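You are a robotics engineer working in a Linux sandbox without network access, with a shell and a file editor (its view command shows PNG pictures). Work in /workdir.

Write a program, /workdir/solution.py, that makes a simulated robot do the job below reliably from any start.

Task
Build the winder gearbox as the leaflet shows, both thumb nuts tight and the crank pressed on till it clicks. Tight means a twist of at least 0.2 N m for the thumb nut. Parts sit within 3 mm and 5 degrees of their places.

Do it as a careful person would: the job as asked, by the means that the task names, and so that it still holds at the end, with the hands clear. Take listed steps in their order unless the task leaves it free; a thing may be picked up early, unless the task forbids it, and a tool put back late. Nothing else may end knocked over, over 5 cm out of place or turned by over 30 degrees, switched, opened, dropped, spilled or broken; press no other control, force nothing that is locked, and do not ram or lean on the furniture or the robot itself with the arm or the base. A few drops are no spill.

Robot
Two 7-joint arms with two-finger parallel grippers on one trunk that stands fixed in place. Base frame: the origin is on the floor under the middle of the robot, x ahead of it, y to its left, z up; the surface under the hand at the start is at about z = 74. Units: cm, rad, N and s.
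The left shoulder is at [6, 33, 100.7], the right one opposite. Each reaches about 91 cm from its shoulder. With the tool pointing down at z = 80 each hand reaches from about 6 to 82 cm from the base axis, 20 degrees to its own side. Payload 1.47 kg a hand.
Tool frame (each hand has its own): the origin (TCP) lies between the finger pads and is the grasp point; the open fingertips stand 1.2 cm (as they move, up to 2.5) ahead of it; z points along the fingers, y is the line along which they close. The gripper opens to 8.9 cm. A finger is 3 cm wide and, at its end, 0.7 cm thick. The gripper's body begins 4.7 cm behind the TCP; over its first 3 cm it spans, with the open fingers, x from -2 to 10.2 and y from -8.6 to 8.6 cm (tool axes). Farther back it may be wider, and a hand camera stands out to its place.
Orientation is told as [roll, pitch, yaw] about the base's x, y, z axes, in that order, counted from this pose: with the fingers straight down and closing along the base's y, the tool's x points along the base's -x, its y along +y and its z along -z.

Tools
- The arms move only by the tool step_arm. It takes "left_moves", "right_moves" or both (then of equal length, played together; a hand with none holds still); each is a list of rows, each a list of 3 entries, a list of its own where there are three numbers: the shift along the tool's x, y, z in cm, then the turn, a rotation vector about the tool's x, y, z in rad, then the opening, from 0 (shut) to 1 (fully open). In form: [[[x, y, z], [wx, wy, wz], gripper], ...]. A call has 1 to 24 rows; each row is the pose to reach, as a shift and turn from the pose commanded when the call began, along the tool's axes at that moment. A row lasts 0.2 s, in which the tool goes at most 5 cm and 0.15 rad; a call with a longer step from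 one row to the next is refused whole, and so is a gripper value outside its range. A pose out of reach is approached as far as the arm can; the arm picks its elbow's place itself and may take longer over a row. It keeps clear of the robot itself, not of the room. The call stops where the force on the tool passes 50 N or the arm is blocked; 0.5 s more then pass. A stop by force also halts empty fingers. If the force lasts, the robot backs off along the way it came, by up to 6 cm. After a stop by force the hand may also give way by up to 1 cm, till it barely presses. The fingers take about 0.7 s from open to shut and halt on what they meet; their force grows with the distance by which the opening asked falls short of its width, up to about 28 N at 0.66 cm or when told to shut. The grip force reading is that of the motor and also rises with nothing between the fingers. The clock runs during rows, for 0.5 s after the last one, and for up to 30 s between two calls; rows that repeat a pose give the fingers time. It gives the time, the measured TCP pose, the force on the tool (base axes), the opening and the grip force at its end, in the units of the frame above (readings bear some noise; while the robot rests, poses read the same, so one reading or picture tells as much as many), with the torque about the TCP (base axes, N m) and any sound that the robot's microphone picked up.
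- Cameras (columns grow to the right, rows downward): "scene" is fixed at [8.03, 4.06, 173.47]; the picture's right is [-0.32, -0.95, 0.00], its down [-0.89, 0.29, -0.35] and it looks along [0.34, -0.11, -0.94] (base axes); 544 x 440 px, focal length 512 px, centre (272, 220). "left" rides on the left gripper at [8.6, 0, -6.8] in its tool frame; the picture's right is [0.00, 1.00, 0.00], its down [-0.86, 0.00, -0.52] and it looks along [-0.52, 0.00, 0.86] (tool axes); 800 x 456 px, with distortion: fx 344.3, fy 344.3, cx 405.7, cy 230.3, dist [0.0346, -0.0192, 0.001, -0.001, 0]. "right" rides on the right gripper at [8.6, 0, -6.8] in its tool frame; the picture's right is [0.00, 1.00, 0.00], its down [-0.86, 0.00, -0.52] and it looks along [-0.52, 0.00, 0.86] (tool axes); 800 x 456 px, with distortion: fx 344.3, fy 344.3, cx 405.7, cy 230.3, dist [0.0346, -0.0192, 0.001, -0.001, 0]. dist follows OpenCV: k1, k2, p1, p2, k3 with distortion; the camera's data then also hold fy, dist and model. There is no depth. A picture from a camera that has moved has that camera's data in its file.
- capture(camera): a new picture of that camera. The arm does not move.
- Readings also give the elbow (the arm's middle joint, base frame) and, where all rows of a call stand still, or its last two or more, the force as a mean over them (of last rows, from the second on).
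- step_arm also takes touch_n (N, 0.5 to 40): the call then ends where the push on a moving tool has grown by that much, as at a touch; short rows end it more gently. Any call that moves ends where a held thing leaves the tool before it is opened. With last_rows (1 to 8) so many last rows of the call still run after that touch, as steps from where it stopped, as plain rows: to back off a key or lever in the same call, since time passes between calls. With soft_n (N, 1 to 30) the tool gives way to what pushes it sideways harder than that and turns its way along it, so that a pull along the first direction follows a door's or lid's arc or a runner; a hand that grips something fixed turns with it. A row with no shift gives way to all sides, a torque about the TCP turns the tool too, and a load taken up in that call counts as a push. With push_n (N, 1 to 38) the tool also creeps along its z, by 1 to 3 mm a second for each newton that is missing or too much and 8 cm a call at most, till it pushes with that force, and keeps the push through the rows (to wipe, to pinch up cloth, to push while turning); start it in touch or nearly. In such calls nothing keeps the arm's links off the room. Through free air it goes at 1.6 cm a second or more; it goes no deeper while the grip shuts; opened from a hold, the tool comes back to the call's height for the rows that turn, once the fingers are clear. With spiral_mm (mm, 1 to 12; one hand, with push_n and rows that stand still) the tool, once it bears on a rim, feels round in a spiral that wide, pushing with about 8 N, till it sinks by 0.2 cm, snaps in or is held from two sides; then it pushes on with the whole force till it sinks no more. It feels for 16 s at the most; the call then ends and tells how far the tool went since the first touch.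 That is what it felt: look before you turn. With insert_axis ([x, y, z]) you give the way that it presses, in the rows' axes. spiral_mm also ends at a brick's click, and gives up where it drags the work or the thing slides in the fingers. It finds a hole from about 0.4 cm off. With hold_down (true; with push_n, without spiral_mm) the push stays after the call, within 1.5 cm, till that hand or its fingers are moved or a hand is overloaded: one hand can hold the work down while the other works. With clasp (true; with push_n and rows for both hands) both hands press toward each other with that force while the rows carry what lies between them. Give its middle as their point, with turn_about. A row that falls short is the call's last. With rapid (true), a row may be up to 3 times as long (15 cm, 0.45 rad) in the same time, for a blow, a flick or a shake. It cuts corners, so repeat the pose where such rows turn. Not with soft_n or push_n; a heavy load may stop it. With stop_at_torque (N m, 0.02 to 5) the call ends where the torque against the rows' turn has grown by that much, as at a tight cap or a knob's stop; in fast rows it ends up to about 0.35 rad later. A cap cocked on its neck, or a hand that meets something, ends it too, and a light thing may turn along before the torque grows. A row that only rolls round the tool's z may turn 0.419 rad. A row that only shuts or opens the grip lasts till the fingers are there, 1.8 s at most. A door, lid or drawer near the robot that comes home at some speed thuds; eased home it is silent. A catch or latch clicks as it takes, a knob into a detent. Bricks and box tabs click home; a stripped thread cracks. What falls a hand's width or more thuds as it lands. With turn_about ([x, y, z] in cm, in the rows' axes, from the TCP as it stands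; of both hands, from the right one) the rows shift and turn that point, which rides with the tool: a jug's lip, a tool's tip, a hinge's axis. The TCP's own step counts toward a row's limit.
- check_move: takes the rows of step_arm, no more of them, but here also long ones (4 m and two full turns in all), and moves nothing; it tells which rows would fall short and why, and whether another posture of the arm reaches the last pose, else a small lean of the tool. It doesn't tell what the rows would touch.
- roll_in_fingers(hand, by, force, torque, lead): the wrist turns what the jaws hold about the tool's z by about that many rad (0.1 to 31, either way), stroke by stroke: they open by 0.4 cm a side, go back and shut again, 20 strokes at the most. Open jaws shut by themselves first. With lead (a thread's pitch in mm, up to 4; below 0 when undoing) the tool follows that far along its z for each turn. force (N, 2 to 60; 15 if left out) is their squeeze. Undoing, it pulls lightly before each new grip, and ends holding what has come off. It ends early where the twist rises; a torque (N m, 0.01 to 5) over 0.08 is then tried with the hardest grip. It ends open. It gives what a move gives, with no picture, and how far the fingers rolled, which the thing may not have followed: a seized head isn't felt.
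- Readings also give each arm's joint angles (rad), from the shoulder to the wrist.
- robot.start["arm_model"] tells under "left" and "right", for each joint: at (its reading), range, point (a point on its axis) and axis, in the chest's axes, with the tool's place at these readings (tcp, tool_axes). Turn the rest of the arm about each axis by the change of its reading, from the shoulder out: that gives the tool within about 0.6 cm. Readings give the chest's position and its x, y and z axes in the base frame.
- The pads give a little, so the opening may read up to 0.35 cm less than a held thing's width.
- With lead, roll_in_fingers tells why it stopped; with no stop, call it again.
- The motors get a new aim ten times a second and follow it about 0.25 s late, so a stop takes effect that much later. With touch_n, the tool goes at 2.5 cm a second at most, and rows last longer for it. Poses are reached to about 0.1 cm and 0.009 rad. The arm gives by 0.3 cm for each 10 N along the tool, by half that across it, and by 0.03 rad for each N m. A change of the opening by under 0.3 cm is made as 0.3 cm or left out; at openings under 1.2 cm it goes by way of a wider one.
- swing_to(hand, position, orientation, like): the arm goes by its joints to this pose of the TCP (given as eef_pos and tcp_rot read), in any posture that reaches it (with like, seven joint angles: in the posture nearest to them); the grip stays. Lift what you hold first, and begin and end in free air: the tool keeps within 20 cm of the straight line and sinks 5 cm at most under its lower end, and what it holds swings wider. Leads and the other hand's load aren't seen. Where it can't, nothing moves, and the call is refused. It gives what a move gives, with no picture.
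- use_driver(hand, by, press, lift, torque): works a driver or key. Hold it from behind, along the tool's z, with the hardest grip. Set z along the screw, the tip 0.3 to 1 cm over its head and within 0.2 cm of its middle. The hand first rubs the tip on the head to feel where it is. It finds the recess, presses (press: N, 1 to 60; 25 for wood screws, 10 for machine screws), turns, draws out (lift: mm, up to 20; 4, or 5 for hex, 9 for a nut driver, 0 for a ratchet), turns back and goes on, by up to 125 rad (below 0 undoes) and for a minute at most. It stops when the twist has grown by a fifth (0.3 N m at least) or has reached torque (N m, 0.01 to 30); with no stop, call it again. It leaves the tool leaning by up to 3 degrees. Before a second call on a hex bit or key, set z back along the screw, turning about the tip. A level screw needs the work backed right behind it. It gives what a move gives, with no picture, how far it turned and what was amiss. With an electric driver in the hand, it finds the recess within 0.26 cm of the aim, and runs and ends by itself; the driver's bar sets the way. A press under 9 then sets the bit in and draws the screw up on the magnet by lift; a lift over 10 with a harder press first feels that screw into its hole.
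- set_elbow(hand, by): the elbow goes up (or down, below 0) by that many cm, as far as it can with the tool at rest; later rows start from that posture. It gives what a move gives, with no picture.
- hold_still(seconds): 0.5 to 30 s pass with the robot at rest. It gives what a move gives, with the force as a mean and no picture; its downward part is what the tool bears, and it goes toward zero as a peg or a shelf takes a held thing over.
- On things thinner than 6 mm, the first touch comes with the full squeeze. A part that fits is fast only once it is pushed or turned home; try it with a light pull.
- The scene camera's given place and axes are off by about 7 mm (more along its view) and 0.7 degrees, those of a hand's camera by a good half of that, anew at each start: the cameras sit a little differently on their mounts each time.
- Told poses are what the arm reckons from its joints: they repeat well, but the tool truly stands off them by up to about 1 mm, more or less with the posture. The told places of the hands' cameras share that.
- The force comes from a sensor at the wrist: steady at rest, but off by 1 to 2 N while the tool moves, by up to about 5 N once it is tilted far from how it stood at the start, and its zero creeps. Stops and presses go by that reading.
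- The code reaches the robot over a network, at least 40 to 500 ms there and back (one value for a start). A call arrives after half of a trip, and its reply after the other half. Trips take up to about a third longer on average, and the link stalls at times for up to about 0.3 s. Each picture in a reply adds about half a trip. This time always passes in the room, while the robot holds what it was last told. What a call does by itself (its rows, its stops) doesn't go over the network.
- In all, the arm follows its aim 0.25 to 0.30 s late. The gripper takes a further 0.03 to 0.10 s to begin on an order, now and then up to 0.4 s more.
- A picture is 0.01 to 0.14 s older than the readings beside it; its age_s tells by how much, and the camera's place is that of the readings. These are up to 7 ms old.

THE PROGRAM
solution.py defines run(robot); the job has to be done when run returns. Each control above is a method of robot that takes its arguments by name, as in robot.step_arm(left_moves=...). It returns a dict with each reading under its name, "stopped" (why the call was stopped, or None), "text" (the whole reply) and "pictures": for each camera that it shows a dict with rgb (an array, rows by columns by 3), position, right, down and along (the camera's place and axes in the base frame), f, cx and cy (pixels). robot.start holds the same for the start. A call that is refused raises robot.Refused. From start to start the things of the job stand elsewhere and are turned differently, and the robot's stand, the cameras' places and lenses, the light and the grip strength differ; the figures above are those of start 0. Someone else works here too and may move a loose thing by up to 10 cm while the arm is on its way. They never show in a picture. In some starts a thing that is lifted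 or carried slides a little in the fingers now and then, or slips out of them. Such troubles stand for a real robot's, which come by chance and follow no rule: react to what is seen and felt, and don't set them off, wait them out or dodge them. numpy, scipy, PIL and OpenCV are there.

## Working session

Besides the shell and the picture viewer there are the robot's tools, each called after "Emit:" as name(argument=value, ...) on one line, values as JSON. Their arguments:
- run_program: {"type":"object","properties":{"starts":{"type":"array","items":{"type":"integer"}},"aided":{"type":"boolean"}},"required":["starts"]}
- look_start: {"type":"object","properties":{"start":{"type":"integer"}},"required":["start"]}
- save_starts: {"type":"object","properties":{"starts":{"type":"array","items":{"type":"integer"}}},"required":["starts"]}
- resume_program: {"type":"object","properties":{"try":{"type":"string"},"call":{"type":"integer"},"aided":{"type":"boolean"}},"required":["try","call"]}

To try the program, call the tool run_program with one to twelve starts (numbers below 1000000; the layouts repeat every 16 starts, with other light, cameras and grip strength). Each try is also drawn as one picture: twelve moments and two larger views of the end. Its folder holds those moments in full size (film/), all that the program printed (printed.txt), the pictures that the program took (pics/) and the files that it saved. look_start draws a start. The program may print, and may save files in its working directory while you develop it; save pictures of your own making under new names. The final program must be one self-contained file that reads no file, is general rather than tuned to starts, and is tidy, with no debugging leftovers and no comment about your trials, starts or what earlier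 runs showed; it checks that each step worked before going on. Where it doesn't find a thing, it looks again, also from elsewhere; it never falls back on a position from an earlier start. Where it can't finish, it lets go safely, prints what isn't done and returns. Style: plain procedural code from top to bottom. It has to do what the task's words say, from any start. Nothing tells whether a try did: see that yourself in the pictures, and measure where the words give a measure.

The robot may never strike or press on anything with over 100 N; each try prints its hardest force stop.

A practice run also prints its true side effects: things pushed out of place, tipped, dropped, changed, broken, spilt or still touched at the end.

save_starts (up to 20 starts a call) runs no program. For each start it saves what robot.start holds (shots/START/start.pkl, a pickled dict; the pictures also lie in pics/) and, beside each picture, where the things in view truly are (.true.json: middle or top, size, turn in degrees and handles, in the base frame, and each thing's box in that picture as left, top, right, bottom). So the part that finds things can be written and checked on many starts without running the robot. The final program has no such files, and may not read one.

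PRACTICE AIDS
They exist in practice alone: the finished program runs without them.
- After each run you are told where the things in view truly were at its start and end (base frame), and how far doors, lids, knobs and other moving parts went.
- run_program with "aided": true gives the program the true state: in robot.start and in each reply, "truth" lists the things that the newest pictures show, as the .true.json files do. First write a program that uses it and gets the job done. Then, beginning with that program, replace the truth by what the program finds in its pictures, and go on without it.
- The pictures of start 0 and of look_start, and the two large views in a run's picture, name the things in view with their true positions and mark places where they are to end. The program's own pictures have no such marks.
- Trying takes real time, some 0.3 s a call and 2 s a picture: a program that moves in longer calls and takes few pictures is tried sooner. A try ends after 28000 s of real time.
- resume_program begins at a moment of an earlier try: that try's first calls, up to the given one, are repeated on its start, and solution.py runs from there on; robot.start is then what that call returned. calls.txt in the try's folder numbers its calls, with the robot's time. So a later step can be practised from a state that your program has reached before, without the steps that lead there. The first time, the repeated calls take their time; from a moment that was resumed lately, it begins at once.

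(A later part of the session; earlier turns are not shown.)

Emit:
run_program(starts=[327,416,417,418,419,420,421,422,423,424,425,426])

```text
start 327: the program ran to its end; ended at 2617 s after 797 calls; force stops 0; side effects: none; picture: runs/042_start327/film.png
truly, at the start (base frame, cm): crank gear middle [76.3, 16.9, 78.2], turned 136.0 degrees; double gear middle [53.7, -8.3, 77.0], turned -172.0 degrees; spool pinion middle [78.8, -5.6, 77.0], turned 74.0 degrees; ball bearing middle [63.9, -29.2, 74.4], turned 156.0 degrees; ball bearing middle [89.2, -37.8, 74.4], turned -65.0 degrees; ball bearing middle [60.4, -3.9, 74.4], turned -88.0 degrees; ball bearing middle [70.6, -28.9, 74.4], turned -172.0 degrees; ball bearing middle [65.7, -46.1, 74.4], turned -73.0 degrees; ball bearing middle [79.4, -11.4, 74.4], turned 44.0 degrees; bearing plate middle [56.4, 18.3, 74.4], turned -129.0 degrees; spacer tube middle [57.0, -27.8, 76.0], turned 21.0 degrees; spacer tube middle [68.8, 13.1, 76.3], turned 155.0 degrees; thumb nut middle [72.1, -47.2, 74.6], turned 169.0 degrees; thumb nut middle [72.1, -34.1, 74.6], turned 95.0 degrees; crank middle [53.4, 4.2, 74.9], turned 63.0 degrees; red bracket middle [64.0, 31.2, 75.0], turned -98.0 degrees
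truly, at the end (base frame, cm): crank gear middle [68.5, -8.4, 79.3], turned 99.0 degrees; double gear middle [68.6, -12.0, 78.3], turned 165.0 degrees; spool pinion middle [68.6, -15.6, 78.3], turned -65.0 degrees; ball bearing middle [68.6, -8.4, 75.9], turned -18.0 degrees; ball bearing middle [68.5, -8.4, 80.8], turned -105.0 degrees; ball bearing middle [68.6, -15.6, 75.9], turned -165.0 degrees; ball bearing middle [68.6, -15.6, 80.8], turned -48.0 degrees; ball bearing middle [68.6, -12.0, 80.8], turned -15.0 degrees; bearing plate middle [68.6, -12.0, 80.4], turned -90.0 degrees; spacer tube middle [68.6, -20.2, 78.0], turned -159.0 degrees; spacer tube middle [68.5, -3.8, 78.0], turned 126.0 degrees; thumb nut middle [68.5, -3.8, 81.5], turned 136.0 degrees; thumb nut middle [68.6, -20.2, 81.5], turned -92.0 degrees; crank middle [68.5, -10.4, 84.3], turned -90.0 degrees; brown mailer right inner wall middle [59.5, 39.8, 74.1], turned to 0.0 degrees (shut 90.0, open 0.0); brown mailer right wall top middle [59.5, 43.0, 74.1], turned to 0.0 degrees (shut 90.0, open 0.0)
truly, parts that move: brown mailer right front ear turns from 90 (shut) to 0 (open) degrees: -0 at the start, -0 to -0 on the way, -0 at the end; brown mailer right inner wall turns from 90 (shut) to 0 (open) degrees: 0 at the start, 0 to 0 on the way, 0 at the end; brown mailer right wall top turns from 90 (shut) to 0 (open) degrees: 0 at the start, 0 to 0 on the way, 0 at the end; brown mailer right outer wall turns from 90 (shut) to 0 (open) degrees: 0 at the start, 0 to 0 on the way, 0 at the end; brown mailer front wall turns from 90 (shut) to 0 (open) degrees: 0 at the start, 0 to 0 on the way, 0 at the end
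The gearbox is built: both thumb nuts are tight and the crank has clicked.

start 416: the program ran to its end; ended at 1066 s after 478 calls; force stops 0; side effects: none; picture: runs/042_start416/film.png
truly, at the start (base frame, cm): crank gear middle [67.8, 23.0, 77.9], turned 9.0 degrees; double gear middle [48.2, 28.7, 77.0], turned 162.0 degrees; spool pinion middle [47.5, 18.3, 77.3], turned -5.0 degrees; ball bearing middle [32.3, -27.7, 74.4], turned 153.0 degrees; ball bearing middle [38.7, -14.9, 74.4], turned 76.0 degrees; ball bearing middle [32.0, -36.5, 74.4], turned 152.0 degrees; ball bearing middle [45.0, -31.0, 74.4], turned 55.0 degrees; ball bearing middle [52.0, -26.3, 74.4], turned -136.0 degrees; ball bearing middle [57.5, -9.4, 74.4], turned -51.0 degrees; bearing plate middle [37.5, 11.9, 74.4], turned -92.0 degrees; spacer tube middle [37.5, -6.1, 76.0], turned 173.0 degrees; spacer tube middle [57.5, 12.7, 76.0], turned 134.0 degrees; thumb nut middle [28.1, -6.1, 74.6], turned -164.0 degrees; thumb nut middle [47.9, -43.2, 74.6], turned -137.0 degrees; crank middle [32.7, 27.9, 74.9], turned -94.0 degrees; gear holder middle [47.3, 16.4, 74.7], turned -87.0 degrees
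truly, at the end (base frame, cm): crank gear middle [48.6, -3.4, 79.3], turned -157.0 degrees; double gear middle [48.7, -7.0, 78.3], turned 164.0 degrees; spool pinion middle [48.6, -10.6, 78.3], turned 33.0 degrees; ball bearing middle [48.6, -10.6, 80.8], turned -25.0 degrees; ball bearing middle [48.7, -7.0, 75.9], turned 134.0 degrees; ball bearing middle [48.7, -7.0, 80.8], turned -175.0 degrees; ball bearing middle [48.6, -3.4, 80.8], turned -76.0 degrees; ball bearing middle [48.6, -10.6, 75.9], turned -98.0 degrees; bearing plate middle [48.6, -7.0, 80.4], turned -90.0 degrees; spacer tube middle [48.6, -15.2, 78.0], turned -52.0 degrees; thumb nut middle [48.6, -15.2, 81.5], turned 67.0 degrees; thumb nut middle [48.6, 1.2, 81.5], turned -4.0 degrees; crank middle [48.6, -5.4, 84.3], turned -90.0 degrees; brown mailer right inner wall middle [39.5, 44.8, 74.1], turned to 0.0 degrees (shut 90.0, open 0.0); red bracket middle [44.0, 36.2, 75.0], turned -98.0 degrees; blue pulley middle [52.5, 43.2, 75.0], turned -90.0 degrees
truly, parts that move: brown mailer right inner wall turns from 90 (shut) to 0 (open) degrees: 0 at the start, 0 to 0 on the way, 0 at the end
The gearbox is built: both thumb nuts are tight and the crank has clicked.

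start 417: the program ran to its end; ended at 1173 s after 630 calls; force stops 0; side effects: none; picture: runs/042_start417/film.png
truly, at the start (base frame, cm): crank gear middle [65.0, 17.5, 77.9], turned -100.0 degrees; double gear middle [62.1, 9.5, 77.4], turned -85.0 degrees; spool pinion middle [74.2, 16.7, 77.0], turned -128.0 degrees; ball bearing middle [45.7, -17.9, 74.4], turned 39.0 degrees; ball bearing middle [70.8, -26.0, 74.4], turned -157.0 degrees; ball bearing middle [52.4, -37.7, 74.4], turned 42.0 degrees; ball bearing middle [48.5, -30.1, 74.4], turned 154.0 degrees; ball bearing middle [50.0, -23.6, 74.4], turned 113.0 degrees; ball bearing middle [44.3, -38.8, 74.4], turned 11.0 degrees; bearing plate middle [47.7, 10.0, 74.4], turned -91.0 degrees; spacer tube middle [37.2, -11.1, 76.0], turned 61.0 degrees; spacer tube middle [67.5, -2.8, 76.0], turned -121.0 degrees; thumb nut middle [38.3, -20.3, 74.6], turned -43.0 degrees; thumb nut middle [62.4, -47.0, 74.6], turned -131.0 degrees; crank middle [46.8, -6.4, 74.9], turned -98.0 degrees; gear holder middle [58.2, 16.9, 74.7], turned -85.0 degrees
truly, at the end (base frame, cm): crank gear middle [58.7, -8.4, 79.2], turned -84.0 degrees; double gear middle [58.5, -12.0, 78.3], turned 132.0 degrees; spool pinion middle [58.6, -15.6, 78.3], turned -82.0 degrees; ball bearing middle [58.6, -15.6, 75.9], turned 15.0 degrees; ball bearing middle [58.6, -8.4, 75.9], turned -166.0 degrees; ball bearing middle [58.6, -12.0, 80.8], turned 54.0 degrees; ball bearing middle [58.6, -15.6, 80.8], turned -49.0 degrees; ball bearing middle [58.6, -8.4, 80.8], turned -166.0 degrees; bearing plate middle [58.6, -12.0, 80.4], turned 90.0 degrees; spacer tube middle [58.6, -3.8, 78.0], turned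 -164.0 degrees; spacer tube middle [58.6, -20.2, 78.0], turned 29.0 degrees; thumb nut middle [58.5, -20.2, 81.5], turned -160.0 degrees; thumb nut middle [58.6, -3.8, 81.5], turned -24.0 degrees; crank middle [48.3, -4.3, 74.9], turned -132.0 degrees; red bracket middle [54.0, 31.2, 75.0], turned -98.0 degrees; gearbox base middle [58.6, -12.0, 77.8], turned -90.0 degrees
truly, parts that move: brown mailer right front ear turns from 90 (shut) to 0 (open) degrees: -0 at the start, -0 to -0 on the way, -0 at the end
Not fitted: crank.

start 418: the program ran to its end; ended at 1093 s after 483 calls; force stops 0; side effects: none; picture: runs/042_start418/film.png
truly, at the start (base frame, cm): crank gear middle [67.2, -0.9, 77.9], turned 98.0 degrees; double gear middle [39.1, -11.6, 77.0], turned -70.0 degrees; spool pinion middle [77.5, 14.6, 77.0], turned 176.0 degrees; ball bearing middle [71.8, -43.0, 74.4], turned 95.0 degrees; ball bearing middle [59.4, -53.5, 74.4], turned -38.0 degrees; ball bearing middle [56.8, -43.1, 74.4], turned 177.0 degrees; ball bearing middle [48.0, -54.1, 74.4], turned 16.0 degrees; ball bearing middle [46.7, -42.0, 74.4], turned -45.0 degrees; ball bearing middle [66.7, -23.2, 74.4], turned -157.0 degrees; bearing plate middle [48.7, 3.5, 74.4], turned -90.0 degrees; spacer tube middle [67.8, -17.2, 76.0], turned -149.0 degrees; spacer tube middle [69.3, 14.0, 76.0], turned -86.0 degrees; thumb nut middle [38.2, -22.5, 74.6], turned 168.0 degrees; thumb nut middle [55.4, -35.6, 74.6], turned -93.0 degrees; crank middle [40.8, -2.2, 74.9], turned 53.0 degrees; gear holder middle [59.2, 7.9, 74.7], turned -90.0 degrees
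truly, at the end (base frame, cm): crank gear middle [58.5, -13.4, 79.3], turned -95.0 degrees; double gear middle [58.5, -17.0, 78.3], turned -112.0 degrees; spool pinion middle [58.5, -20.6, 78.3], turned -134.0 degrees; ball bearing middle [58.5, -20.6, 80.8], turned -83.0 degrees; ball bearing middle [58.5, -17.0, 80.8], turned -40.0 degrees; ball bearing middle [58.6, -13.4, 80.8], turned -1.0 degrees; ball bearing middle [58.5, -13.4, 75.9], turned 149.0 degrees; ball bearing middle [58.5, -20.6, 75.9], turned 104.0 degrees; bearing plate middle [58.5, -17.0, 80.4], turned -90.0 degrees; spacer tube middle [58.5, -25.2, 78.0], turned 16.0 degrees; spacer tube middle [58.6, -8.8, 78.0], turned 108.0 degrees; thumb nut middle [58.5, -8.8, 81.5], turned 68.0 degrees; thumb nut middle [58.5, -25.2, 81.5], turned 74.0 degrees; crank middle [58.5, -15.4, 84.3], turned -91.0 degrees; red bracket middle [54.0, 26.2, 75.0], turned -98.0 degrees; gearbox base middle [58.5, -17.0, 77.8], turned -90.0 degrees
truly, parts that move: brown mailer right front ear turns from 90 (shut) to 0 (open) degrees: -0 at the start, -0 to -0 on the way, -0 at the end; brown mailer right outer wall turns from 90 (shut) to 0 (open) degrees: 0 at the start, 0 to 0 on the way, 0 at the end; brown mailer right wall top turns from 90 (shut) to 0 (open) degrees: 0 at the start, 0 to 0 on the way, 0 at the end; brown mailer front wall turns from 90 (shut) to 0 (open) degrees: 0 at the start, 0 to 0 on the way, 0 at the end; brown mailer right inner wall turns from 90 (shut) to 0 (open) degrees: 0 at the start, 0 to 0 on the way, 0 at the end
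The gearbox is built: both thumb nuts are tight and the crank has clicked.

start 419: the program ran to its end; ended at 959 s after 462 calls; force stops 0; side effects: none; picture: runs/042_start419/film.png
truly, at the start (base frame, cm): crank gear middle [55.7, 22.0, 78.2], turned 23.0 degrees; double gear middle [47.2, -10.1, 77.0], turned -170.0 degrees; spool pinion middle [44.7, 23.0, 77.0], turned -168.0 degrees; ball bearing middle [50.3, -23.5, 74.4], turned -36.0 degrees; ball bearing middle [63.0, -21.3, 74.4], turned 175.0 degrees; ball bearing middle [55.4, -34.5, 74.4], turned 64.0 degrees; ball bearing middle [43.7, -22.4, 74.4], turned -2.0 degrees; ball bearing middle [73.8, -34.3, 74.4], turned -84.0 degrees; ball bearing middle [60.8, -32.7, 74.4], turned 64.0 degrees; bearing plate middle [44.4, 9.3, 74.4], turned -78.0 degrees; spacer tube middle [72.7, 20.9, 76.0], turned -50.0 degrees; spacer tube middle [59.3, 34.1, 76.0], turned 82.0 degrees; thumb nut middle [71.6, -5.7, 74.6], turned 51.0 degrees; thumb nut middle [45.8, -33.3, 74.6], turned -127.0 degrees; crank middle [45.9, 30.7, 74.9], turned -91.0 degrees; gearbox base middle [58.5, -7.0, 77.8], turned -90.0 degrees
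truly, at the end (base frame, cm): crank gear middle [58.5, -3.4, 79.3], turned -142.0 degrees; double gear middle [58.5, -7.0, 78.3], turned 161.0 degrees; spool pinion middle [58.5, -10.6, 78.3], turned 9.0 degrees; ball bearing middle [58.5, -7.0, 75.9], turned -47.0 degrees; ball bearing middle [58.5, -10.6, 75.9], turned 171.0 degrees; ball bearing middle [58.5, -7.0, 80.8], turned 74.0 degrees; ball bearing middle [58.5, -3.3, 75.9], turned -127.0 degrees; ball bearing middle [58.5, -3.4, 80.8], turned 105.0 degrees; ball bearing middle [58.5, -10.7, 80.8], turned -105.0 degrees; bearing plate middle [58.5, -7.0, 80.4], turned -90.0 degrees; spacer tube middle [58.5, -15.2, 78.0], turned 85.0 degrees; spacer tube middle [58.5, 1.2, 78.0], turned -98.0 degrees; thumb nut middle [58.5, -15.2, 81.5], turned 131.0 degrees; thumb nut middle [58.5, 1.2, 81.5], turned 147.0 degrees; crank middle [58.4, -5.6, 84.3], turned -92.0 degrees; brown mailer right inner wall middle [49.5, 44.9, 74.1], turned to 0.0 degrees (shut 90.0, open 0.0)
truly, parts that move: brown mailer right front ear turns from 90 (shut) to 0 (open) degrees: -0 at the start, -0 to -0 on the way, -0 at the end; brown mailer right inner wall turns from 90 (shut) to 0 (open) degrees: 0 at the start, 0 to 0 on the way, 0 at the end
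The gearbox is built: both thumb nuts are tight and the crank has clicked.

start 420: the program ran to its end; ended at 948 s after 450 calls; force stops 0; side effects: none; picture: runs/042_start420/film.png
truly, at the start (base frame, cm): crank gear middle [62.0, 14.7, 76.1], turned 140.0 degrees; double gear middle [73.6, 12.2, 77.0], turned -76.0 degrees; spool pinion middle [66.9, 7.3, 77.0], turned 89.0 degrees; ball bearing middle [65.5, -13.0, 74.4], turned 169.0 degrees; ball bearing middle [34.4, -27.8, 74.4], turned -41.0 degrees; ball bearing middle [36.6, -12.7, 74.4], turned 129.0 degrees; ball bearing middle [58.6, -41.0, 74.4], turned 175.0 degrees; ball bearing middle [61.9, -33.0, 74.4], turned -70.0 degrees; ball bearing middle [41.4, -31.7, 74.4], turned -123.0 degrees; bearing plate middle [36.5, 6.7, 74.4], turned -100.0 degrees; spacer tube middle [45.2, -12.1, 76.0], turned 37.0 degrees; spacer tube middle [61.6, -22.0, 76.0], turned -55.0 degrees; thumb nut middle [38.6, -49.8, 74.6], turned -175.0 degrees; thumb nut middle [49.8, -37.0, 74.6], turned 139.0 degrees; crank middle [68.5, -1.7, 74.9], turned -79.0 degrees; gear holder middle [49.9, 9.3, 74.7], turned -84.0 degrees
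truly, at the end (base frame, cm): crank gear middle [53.4, -13.5, 79.3], turned 22.0 degrees; double gear middle [53.4, -17.0, 78.3], turned -77.0 degrees; spool pinion middle [53.3, -20.7, 78.3], turned 180.0 degrees; ball bearing middle [53.3, -20.7, 75.9], turned 128.0 degrees; ball bearing middle [53.4, -17.1, 80.8], turned -25.0 degrees; ball bearing middle [53.4, -13.5, 80.8], turned 14.0 degrees; ball bearing middle [53.5, -13.5, 75.9], turned 132.0 degrees; ball bearing middle [53.3, -20.7, 80.8], turned 24.0 degrees; bearing plate middle [53.4, -17.1, 80.4], turned -91.0 degrees; spacer tube middle [53.5, -8.9, 78.0], turned -174.0 degrees; spacer tube middle [53.3, -25.3, 78.0], turned 110.0 degrees; thumb nut middle [53.5, -8.9, 81.5], turned -157.0 degrees; thumb nut middle [53.3, -25.3, 81.5], turned -52.0 degrees; crank middle [53.4, -15.5, 84.3], turned -91.0 degrees; brown mailer right outer wall middle [44.5, 41.3, 74.1], turned to 0.0 degrees (shut 90.0, open 0.0); brown mailer right wall top middle [44.5, 38.0, 74.1], turned to 0.0 degrees (shut 90.0, open 0.0)
truly, parts that move: brown mailer right inner wall turns from 90 (shut) to 0 (open) degrees: 0 at the start, 0 to 0 on the way, 0 at the end; brown mailer right wall top turns from 90 (shut) to 0 (open) degrees: 0 at the start, 0 to 0 on the way, 0 at the end; brown mailer right outer wall turns from 90 (shut) to 0 (open) degrees: 0 at the start, 0 to 0 on the way, 0 at the end; brown mailer right front ear turns from 90 (shut) to 0 (open) degrees: -0 at the start, -0 to -0 on the way, -0 at the end; brown mailer right back ear turns from 90 (shut) to 0 (open) degrees: 0 at the start, 0 to 0 on the way, 0 at the end
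The gearbox is built: both thumb nuts are tight and the crank has clicked.

start 421: the program ran to its end; ended at 892 s after 410 calls; force stops 0; side effects: none; picture: runs/042_start421/film.png
truly, at the start (base frame, cm): crank gear middle [34.6, 20.6, 77.9], turned -79.0 degrees; double gear middle [58.7, 6.6, 76.8], turned -150.0 degrees; spool pinion middle [35.9, 12.4, 77.0], turned 145.0 degrees; ball bearing middle [62.1, -25.2, 74.4], turned 37.0 degrees; ball bearing middle [51.8, -37.5, 74.4], turned 50.0 degrees; ball bearing middle [49.7, -24.2, 74.4], turned 71.0 degrees; ball bearing middle [41.3, -24.4, 74.4], turned 99.0 degrees; ball bearing middle [37.0, -16.6, 74.4], turned -90.0 degrees; ball bearing middle [44.8, -33.3, 74.4], turned -71.0 degrees; bearing plate middle [32.3, -4.2, 74.4], turned -119.0 degrees; spacer tube middle [55.0, 35.9, 76.0], turned -6.0 degrees; spacer tube middle [56.8, 31.6, 76.0], turned 164.0 degrees; thumb nut middle [62.2, -18.1, 74.6], turned -109.0 degrees; thumb nut middle [41.2, -39.6, 74.6], turned -153.0 degrees; crank middle [49.3, 11.5, 75.2], turned 17.0 degrees; gearbox base middle [48.5, -7.0, 77.8], turned -90.0 degrees
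truly, at the end (base frame, cm): crank gear middle [48.5, -3.4, 79.3], turned 131.0 degrees; double gear middle [48.5, -7.0, 78.3], turned -144.0 degrees; spool pinion middle [48.4, -10.6, 78.3], turned -163.0 degrees; ball bearing middle [48.4, -10.7, 80.8], turned -162.0 degrees; ball bearing middle [48.5, -3.4, 80.8], turned 75.0 degrees; ball bearing middle [48.5, -3.4, 75.9], turned -168.0 degrees; ball bearing middle [48.4, -10.6, 75.9], turned -31.0 degrees; ball bearing middle [48.4, -7.0, 80.8], turned 36.0 degrees; bearing plate middle [48.5, -7.0, 80.4], turned -90.0 degrees; spacer tube middle [48.5, 1.2, 78.0], turned -6.0 degrees; spacer tube middle [48.4, -15.2, 78.0], turned -16.0 degrees; thumb nut middle [48.4, -15.2, 81.5], turned 43.0 degrees; thumb nut middle [48.5, 1.2, 81.5], turned 165.0 degrees; crank middle [48.5, -5.5, 84.3], turned -90.0 degrees; red bracket middle [44.0, 36.2, 75.0], turned -98.0 degrees; blue pulley middle [52.5, 43.2, 75.0], turned -90.0 degrees
truly, parts that move: brown mailer right inner wall turns from 90 (shut) to 0 (open) degrees: 0 at the start, 0 to 0 on the way, 0 at the end; brown mailer right back ear turns from 90 (shut) to 0 (open) degrees: 0 at the start, 0 to 0 on the way, 0 at the end
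The gearbox is built: both thumb nuts are tight and the crank has clicked.

start 422: the program ran to its end; ended at 1402 s after 593 calls; force stops 0; side effects: none; picture: runs/042_start422/film.png
truly, at the start (base frame, cm): crank gear middle [66.5, 11.5, 78.2], turned -142.0 degrees; double gear middle [54.3, 21.6, 77.0], turned -13.0 degrees; spool pinion middle [88.9, 18.0, 77.0], turned -157.0 degrees; ball bearing middle [64.9, -34.5, 74.4], turned -46.0 degrees; ball bearing middle [58.1, -36.4, 74.4], turned 11.0 degrees; ball bearing middle [76.7, -39.7, 74.4], turned -104.0 degrees; ball bearing middle [58.1, 2.2, 74.4], turned -178.0 degrees; ball bearing middle [79.8, -5.3, 74.4], turned 157.0 degrees; ball bearing middle [79.8, -24.0, 74.4], turned 28.0 degrees; bearing plate middle [51.8, -13.1, 74.4], turned 125.0 degrees; spacer tube middle [52.3, 1.4, 76.0], turned -48.0 degrees; spacer tube middle [66.7, 30.9, 76.0], turned -179.0 degrees; thumb nut middle [61.8, -26.7, 74.6], turned -167.0 degrees; thumb nut middle [79.4, -15.9, 74.6], turned -9.0 degrees; crank middle [54.8, 12.1, 74.9], turned 147.0 degrees; gear holder middle [70.0, 16.3, 74.7], turned -98.0 degrees
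truly, at the end (base frame, cm): crank gear middle [68.5, -3.4, 79.3], turned 174.0 degrees; double gear middle [68.5, -7.0, 78.3], turned -49.0 degrees; spool pinion middle [68.5, -10.7, 78.3], turned -79.0 degrees; ball bearing middle [68.5, -3.4, 75.9], turned -157.0 degrees; ball bearing middle [68.5, -3.4, 80.8], turned 43.0 degrees; ball bearing middle [68.5, -10.7, 75.9], turned -172.0 degrees; ball bearing middle [68.5, -10.7, 80.8], turned -10.0 degrees; ball bearing middle [68.5, -7.0, 80.8], turned -31.0 degrees; bearing plate middle [68.5, -7.0, 80.4], turned 90.0 degrees; spacer tube middle [68.4, -15.2, 78.0], turned 100.0 degrees; spacer tube middle [68.5, 1.2, 78.0], turned 5.0 degrees; thumb nut middle [68.5, -15.2, 81.5], turned 3.0 degrees; thumb nut middle [68.5, 1.2, 81.5], turned 11.0 degrees; crank middle [68.5, -5.5, 84.3], turned -90.0 degrees; red bracket middle [64.0, 36.2, 75.0], turned -98.0 degrees
truly, parts that move: brown mailer right front ear turns from 90 (shut) to 0 (open) degrees: -0 at the start, -0 to -0 on the way, -0 at the end; brown mailer right inner wall turns from 90 (shut) to 0 (open) degrees: 0 at the start, 0 to 0 on the way, 0 at the end
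The gearbox is built: both thumb nuts are tight and the crank has clicked.

start 423: the program ran to its end; ended at 1247 s after 685 calls; force stops 0; side effects: none; picture: runs/042_start423/film.png
truly, at the start (base frame, cm): crank gear middle [76.3, 16.9, 78.2], turned 136.0 degrees; double gear middle [53.7, -8.3, 77.0], turned -172.0 degrees; spool pinion middle [78.8, -5.6, 77.0], turned 74.0 degrees; ball bearing middle [63.9, -29.2, 74.4], turned 156.0 degrees; ball bearing middle [89.2, -37.8, 74.4], turned -65.0 degrees; ball bearing middle [60.4, -3.9, 74.4], turned -88.0 degrees; ball bearing middle [70.6, -28.9, 74.4], turned -172.0 degrees; ball bearing middle [65.7, -46.1, 74.4], turned -73.0 degrees; ball bearing middle [79.4, -11.4, 74.4], turned 44.0 degrees; bearing plate middle [56.4, 18.3, 74.4], turned -129.0 degrees; spacer tube middle [57.0, -27.8, 76.0], turned 21.0 degrees; spacer tube middle [68.8, 13.1, 76.3], turned 155.0 degrees; thumb nut middle [72.1, -47.2, 74.6], turned 169.0 degrees; thumb nut middle [72.1, -34.1, 74.6], turned 95.0 degrees; crank middle [53.4, 4.2, 74.9], turned 63.0 degrees; gearbox base middle [68.5, -12.0, 77.8], turned -90.0 degrees
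truly, at the end (base frame, cm): crank gear middle [72.1, -7.0, 79.3], turned 79.0 degrees; double gear middle [71.8, -10.6, 78.4], turned 157.0 degrees; spool pinion middle [71.6, -14.2, 78.4], turned -27.0 degrees; ball bearing middle [72.1, -7.0, 75.9], turned -18.0 degrees; ball bearing middle [72.1, -7.0, 80.8], turned 161.0 degrees; ball bearing middle [71.6, -14.3, 75.9], turned -161.0 degrees; ball bearing middle [71.6, -14.3, 80.8], turned -81.0 degrees; ball bearing middle [71.8, -10.7, 80.8], turned 69.0 degrees; bearing plate middle [71.8, -10.6, 80.4], turned -94.0 degrees; spacer tube middle [71.2, -18.8, 78.0], turned -161.0 degrees; spacer tube middle [72.4, -2.4, 78.0], turned 90.0 degrees; thumb nut middle [72.1, -47.2, 74.6], turned 169.0 degrees; thumb nut middle [71.3, -18.8, 81.9], turned 15.0 degrees; crank middle [53.4, 4.2, 74.9], turned 63.0 degrees; brown mailer right inner wall middle [59.5, 39.8, 74.1], turned to 0.0 degrees (shut 90.0, open 0.0); red bracket middle [64.0, 31.2, 75.0], turned -98.0 degrees
truly, parts that move: brown mailer right front ear turns from 90 (shut) to 0 (open) degrees: -0 at the start, -0 to -0 on the way, -0 at the end; brown mailer right inner wall turns from 90 (shut) to 0 (open) degrees: 0 at the start, 0 to 0 on the way, 0 at the end
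Not fitted: thumb nut, thumb nut, crank.

start 424: the program ran to its end; ended at 1013 s after 437 calls; force stops 0; side effects: none; picture: runs/042_start424/film.png
truly, at the start (base frame, cm): crank gear middle [54.8, 21.2, 78.3], turned -86.0 degrees; double gear middle [55.4, 8.7, 77.3], turned -28.0 degrees; spool pinion middle [67.4, 3.9, 77.0], turned 162.0 degrees; ball bearing middle [49.9, -7.1, 74.4], turned 20.0 degrees; ball bearing middle [62.1, -22.3, 74.4], turned -162.0 degrees; ball bearing middle [60.6, -39.6, 74.4], turned -33.0 degrees; ball bearing middle [67.6, -11.8, 74.4], turned 144.0 degrees; ball bearing middle [44.1, -13.1, 74.4], turned 52.0 degrees; ball bearing middle [54.7, -22.8, 74.4], turned -39.0 degrees; bearing plate middle [42.5, 3.0, 74.4], turned 90.0 degrees; spacer tube middle [70.5, 26.1, 76.0], turned -91.0 degrees; spacer tube middle [46.7, 18.7, 76.0], turned -55.0 degrees; thumb nut middle [37.9, -19.0, 74.6], turned -150.0 degrees; thumb nut middle [61.0, -28.6, 74.6], turned 12.0 degrees; crank middle [66.7, 31.3, 74.9], turned 0.0 degrees; gear holder middle [59.2, 17.9, 74.7], turned -90.0 degrees
truly, at the end (base frame, cm): crank gear middle [58.6, -3.4, 79.3], turned 110.0 degrees; double gear middle [58.6, -7.0, 78.3], turned 19.0 degrees; spool pinion middle [58.6, -10.6, 78.3], turned 175.0 degrees; ball bearing middle [58.6, -10.6, 75.9], turned -45.0 degrees; ball bearing middle [58.6, -10.6, 80.8], turned 12.0 degrees; ball bearing middle [58.6, -3.4, 80.8], turned 165.0 degrees; ball bearing middle [58.6, -7.0, 75.9], turned 138.0 degrees; ball bearing middle [58.6, -3.4, 75.9], turned -165.0 degrees; ball bearing middle [58.6, -7.0, 80.8], turned -42.0 degrees; bearing plate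 middle [58.5, -7.0, 80.4], turned 90.0 degrees; spacer tube middle [58.6, 1.2, 78.0], turned 103.0 degrees; spacer tube middle [58.5, -15.2, 78.0], turned 65.0 degrees; thumb nut middle [58.5, 1.2, 81.5], turned -139.0 degrees; thumb nut middle [58.5, -15.2, 81.5], turned 124.0 degrees; crank middle [58.6, -5.4, 84.3], turned -90.0 degrees; brown mailer right inner wall middle [49.5, 44.9, 74.1], turned to 0.0 degrees (shut 90.0, open 0.0)
truly, parts that move: brown mailer right front ear turns from 90 (shut) to 0 (open) degrees: -0 at the start, -0 to -0 on the way, -0 at the end; brown mailer right inner wall turns from 90 (shut) to 0 (open) degrees: 0 at the start, 0 to 0 on the way, 0 at the end; brown mailer right wall top turns from 90 (shut) to 0 (open) degrees: 0 at the start, 0 to 0 on the way, 0 at the end
The gearbox is built: both thumb nuts are tight and the crank has clicked.

start 425: the program ran to its end; ended at 1114 s after 490 calls; force stops 0; side effects: none; picture: runs/042_start425/film.png
truly, at the start (base frame, cm): crank gear middle [60.9, 33.6, 77.9], turned -70.0 degrees; double gear middle [43.1, -6.0, 77.0], turned -126.0 degrees; spool pinion middle [62.9, 8.9, 77.0], turned -93.0 degrees; ball bearing middle [47.2, -27.9, 74.4], turned 175.0 degrees; ball bearing middle [44.4, -13.3, 74.4], turned -5.0 degrees; ball bearing middle [53.2, -26.8, 74.4], turned -59.0 degrees; ball bearing middle [64.7, -11.8, 74.4], turned -14.0 degrees; ball bearing middle [60.6, -22.7, 74.4], turned -141.0 degrees; ball bearing middle [36.7, -25.9, 74.4], turned 154.0 degrees; bearing plate middle [42.5, 10.5, 74.4], turned 96.0 degrees; spacer tube middle [34.1, 5.3, 76.0], turned -82.0 degrees; spacer tube middle [62.3, -7.4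, 76.0], turned -43.0 degrees; thumb nut middle [34.0, -12.3, 74.6], turned -73.0 degrees; thumb nut middle [70.6, -43.7, 74.6], turned 137.0 degrees; crank middle [42.6, 29.0, 74.9], turned -88.0 degrees; gearbox base middle [53.5, -7.0, 77.8], turned -90.0 degrees
truly, at the end (base frame, cm): crank gear middle [53.6, -3.4, 79.3], turned 104.0 degrees; double gear middle [53.7, -7.0, 78.3], turned -179.0 degrees; spool pinion middle [53.7, -10.7, 78.3], turned -30.0 degrees; ball bearing middle [53.6, -3.4, 80.8], turned 118.0 degrees; ball bearing middle [53.7, -10.7, 75.9], turned -44.0 degrees; ball bearing middle [53.7, -10.7, 80.8], turned 105.0 degrees; ball bearing middle [53.7, -7.0, 75.9], turned -37.0 degrees; ball bearing middle [53.6, -3.4, 75.9], turned 45.0 degrees; ball bearing middle [53.7, -7.0, 80.8], turned 167.0 degrees; bearing plate middle [53.7, -7.0, 80.4], turned -90.0 degrees; spacer tube middle [53.6, 1.2, 78.0], turned 143.0 degrees; spacer tube middle [53.7, -15.2, 78.0], turned 112.0 degrees; thumb nut middle [53.7, -15.2, 81.5], turned -23.0 degrees; thumb nut middle [53.6, 1.2, 81.5], turned -159.0 degrees; crank middle [53.6, -5.4, 84.3], turned -90.0 degrees; red bracket middle [49.0, 36.2, 75.0], turned -98.0 degrees
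truly, parts that move: brown mailer right front ear turns from 90 (shut) to 0 (open) degrees: -0 at the start, -0 to -0 on the way, -0 at the end; brown mailer right inner wall turns from 90 (shut) to 0 (open) degrees: 0 at the start, 0 to 0 on the way, 0 at the end
The gearbox is built: both thumb nuts are tight and the crank has clicked.

start 426: the program ran to its end; ended at 980 s after 480 calls; force stops 0; side effects: none; picture: runs/042_start426/film.png
truly, at the start (base frame, cm): crank gear middle [38.9, -10.6, 77.9], turned 113.0 degrees; double gear middle [72.7, 19.9, 77.0], turned 35.0 degrees; spool pinion middle [64.7, 32.5, 77.0], turned -71.0 degrees; ball bearing middle [74.7, -34.0, 74.4], turned 9.0 degrees; ball bearing middle [38.6, -33.2, 74.4], turned 154.0 degrees; ball bearing middle [68.0, -34.1, 74.4], turned -160.0 degrees; ball bearing middle [61.7, 2.7, 74.4], turned 162.0 degrees; ball bearing middle [58.7, -39.2, 74.4], turned -123.0 degrees; ball bearing middle [57.7, -26.4, 74.4], turned 141.0 degrees; bearing plate middle [38.8, 24.1, 74.4], turned -46.0 degrees; spacer tube middle [66.4, 20.8, 76.0], turned 49.0 degrees; spacer tube middle [34.3, 0.3, 76.0], turned 153.0 degrees; thumb nut middle [63.1, -9.8, 74.6], turned 150.0 degrees; thumb nut middle [47.1, -22.9, 74.6], turned 64.0 degrees; crank middle [53.7, 22.5, 75.2], turned -108.0 degrees; gear holder middle [54.5, 18.7, 74.7], turned -87.0 degrees
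truly, at the end (base frame, cm): crank gear middle [53.6, -3.6, 79.3], turned -7.0 degrees; double gear middle [53.6, -7.1, 78.3], turned 42.0 degrees; spool pinion middle [53.6, -10.8, 78.4], turned -54.0 degrees; ball bearing middle [53.6, -3.6, 80.8], turned 45.0 degrees; ball bearing middle [53.6, -3.6, 75.9], turned 165.0 degrees; ball bearing middle [53.6, -10.8, 80.8], turned 17.0 degrees; ball bearing middle [53.6, -10.8, 75.9], turned 14.0 degrees; ball bearing middle [53.6, -7.1, 80.8], turned -95.0 degrees; bearing plate middle [53.6, -7.1, 80.4], turned -90.0 degrees; spacer tube middle [53.6, 1.0, 78.0], turned -116.0 degrees; spacer tube middle [53.6, -15.3, 78.0], turned 18.0 degrees; thumb nut middle [53.6, -15.3, 81.5], turned 7.0 degrees; thumb nut middle [53.6, 1.1, 81.5], turned -99.0 degrees; crank middle [53.6, -5.6, 84.3], turned -90.0 degrees; brown mailer right inner wall middle [44.5, 44.8, 74.1], turned to 0.0 degrees (shut 90.0, open 0.0); brown mailer right wall top middle [44.5, 48.0, 74.1], turned to 0.0 degrees (shut 90.0, open 0.0)
truly, parts that move: brown mailer right inner wall turns from 90 (shut) to 0 (open) degrees: 0 at the start, 0 to 0 on the way, 0 at the end; brown mailer right wall top turns from 90 (shut) to 0 (open) degrees: 0 at the start, 0 to 0 on the way, 0 at the end
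The gearbox is built: both thumb nuts are tight and the crank has clicked.
```

```bash
cd /workdir && for d in runs/042_*; do echo $d; grep -E "^>> Tr|^>> While|CPU|CRASH" $d/log.txt | uniq -c; done
```

```text
runs/042_start327
      1 >> Trouble: the bearing has slipped out of the fingers.
      1 >> Trouble: the right hand fell short of its goal.
      1 >> Trouble: the thumb nut has slipped out of the fingers.
      3 >> Trouble: the thumb nut is 0.3 cm off its height.
      1 >> Trouble: the thumb nut does not take the thread this way up.
      1 >> Trouble: the thumb nut has slipped out of the fingers.
      1 CPU 139.9337764
runs/042_start416
      1 >> Trouble: the thumb nut has slipped out of the fingers.
      1 >> Trouble: the thumb nut is not where it was.
      1 CPU 85.805707935
runs/042_start417
      1 >> Trouble: the fingers met 0.0 cm where the bearing has 2.6.
      1 >> Trouble: the bearing is not where it was.
      1 >> Trouble: the right arm would touch the wall.
      1 >> Trouble: swing_to was refused: it found no way there; nothing moved.
      1 >> Trouble: the crank has slipped out of the fingers.
      5 >> Trouble: the fingers met something at the crank.
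      1 >> Trouble: the right arm would touch the wall.
      3 >> Trouble: swing_to was refused: it found no way there; nothing moved.
      1 >> Trouble: the crank has slipped out of the fingers.
      1 CPU 89.394027314
runs/042_start418
      1 >> Trouble: the bearing is not where it was.
      1 >> Trouble: the crank has slipped out of the fingers.
      1 CPU 67.014806604
runs/042_start419
      1 CPU 65.922869344
runs/042_start420
      1 >> Trouble: the double gear has slipped out of the fingers.
      1 CPU 82.441615745
runs/042_start421
      1 CPU 62.339955212
runs/042_start422
      2 >> Trouble: the thumb nut has slipped out of the fingers.
      1 >> Trouble: the thumb nut is not where it was.
      1 CPU 97.600137718
runs/042_start423
      1 >> Trouble: the thumb nut is -0.4 cm off its height.
     11 >> Trouble: the thumb nut has slipped out of the fingers.
      1 CPU 164.994545239
runs/042_start424
      1 >> Trouble: the thumb nut has slipped out of the fingers.
      1 CPU 71.824785158
runs/042_start425
      1 >> Trouble: the plate has slipped out of the fingers.
      1 >> Trouble: the bearing is not where it was.
      1 CPU 68.032221339
runs/042_start426
      1 >> Trouble: the bearing has slipped out of the fingers.
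      1 >> Trouble: the fingers met something at the crank.
      1 CPU 68.060272083
```

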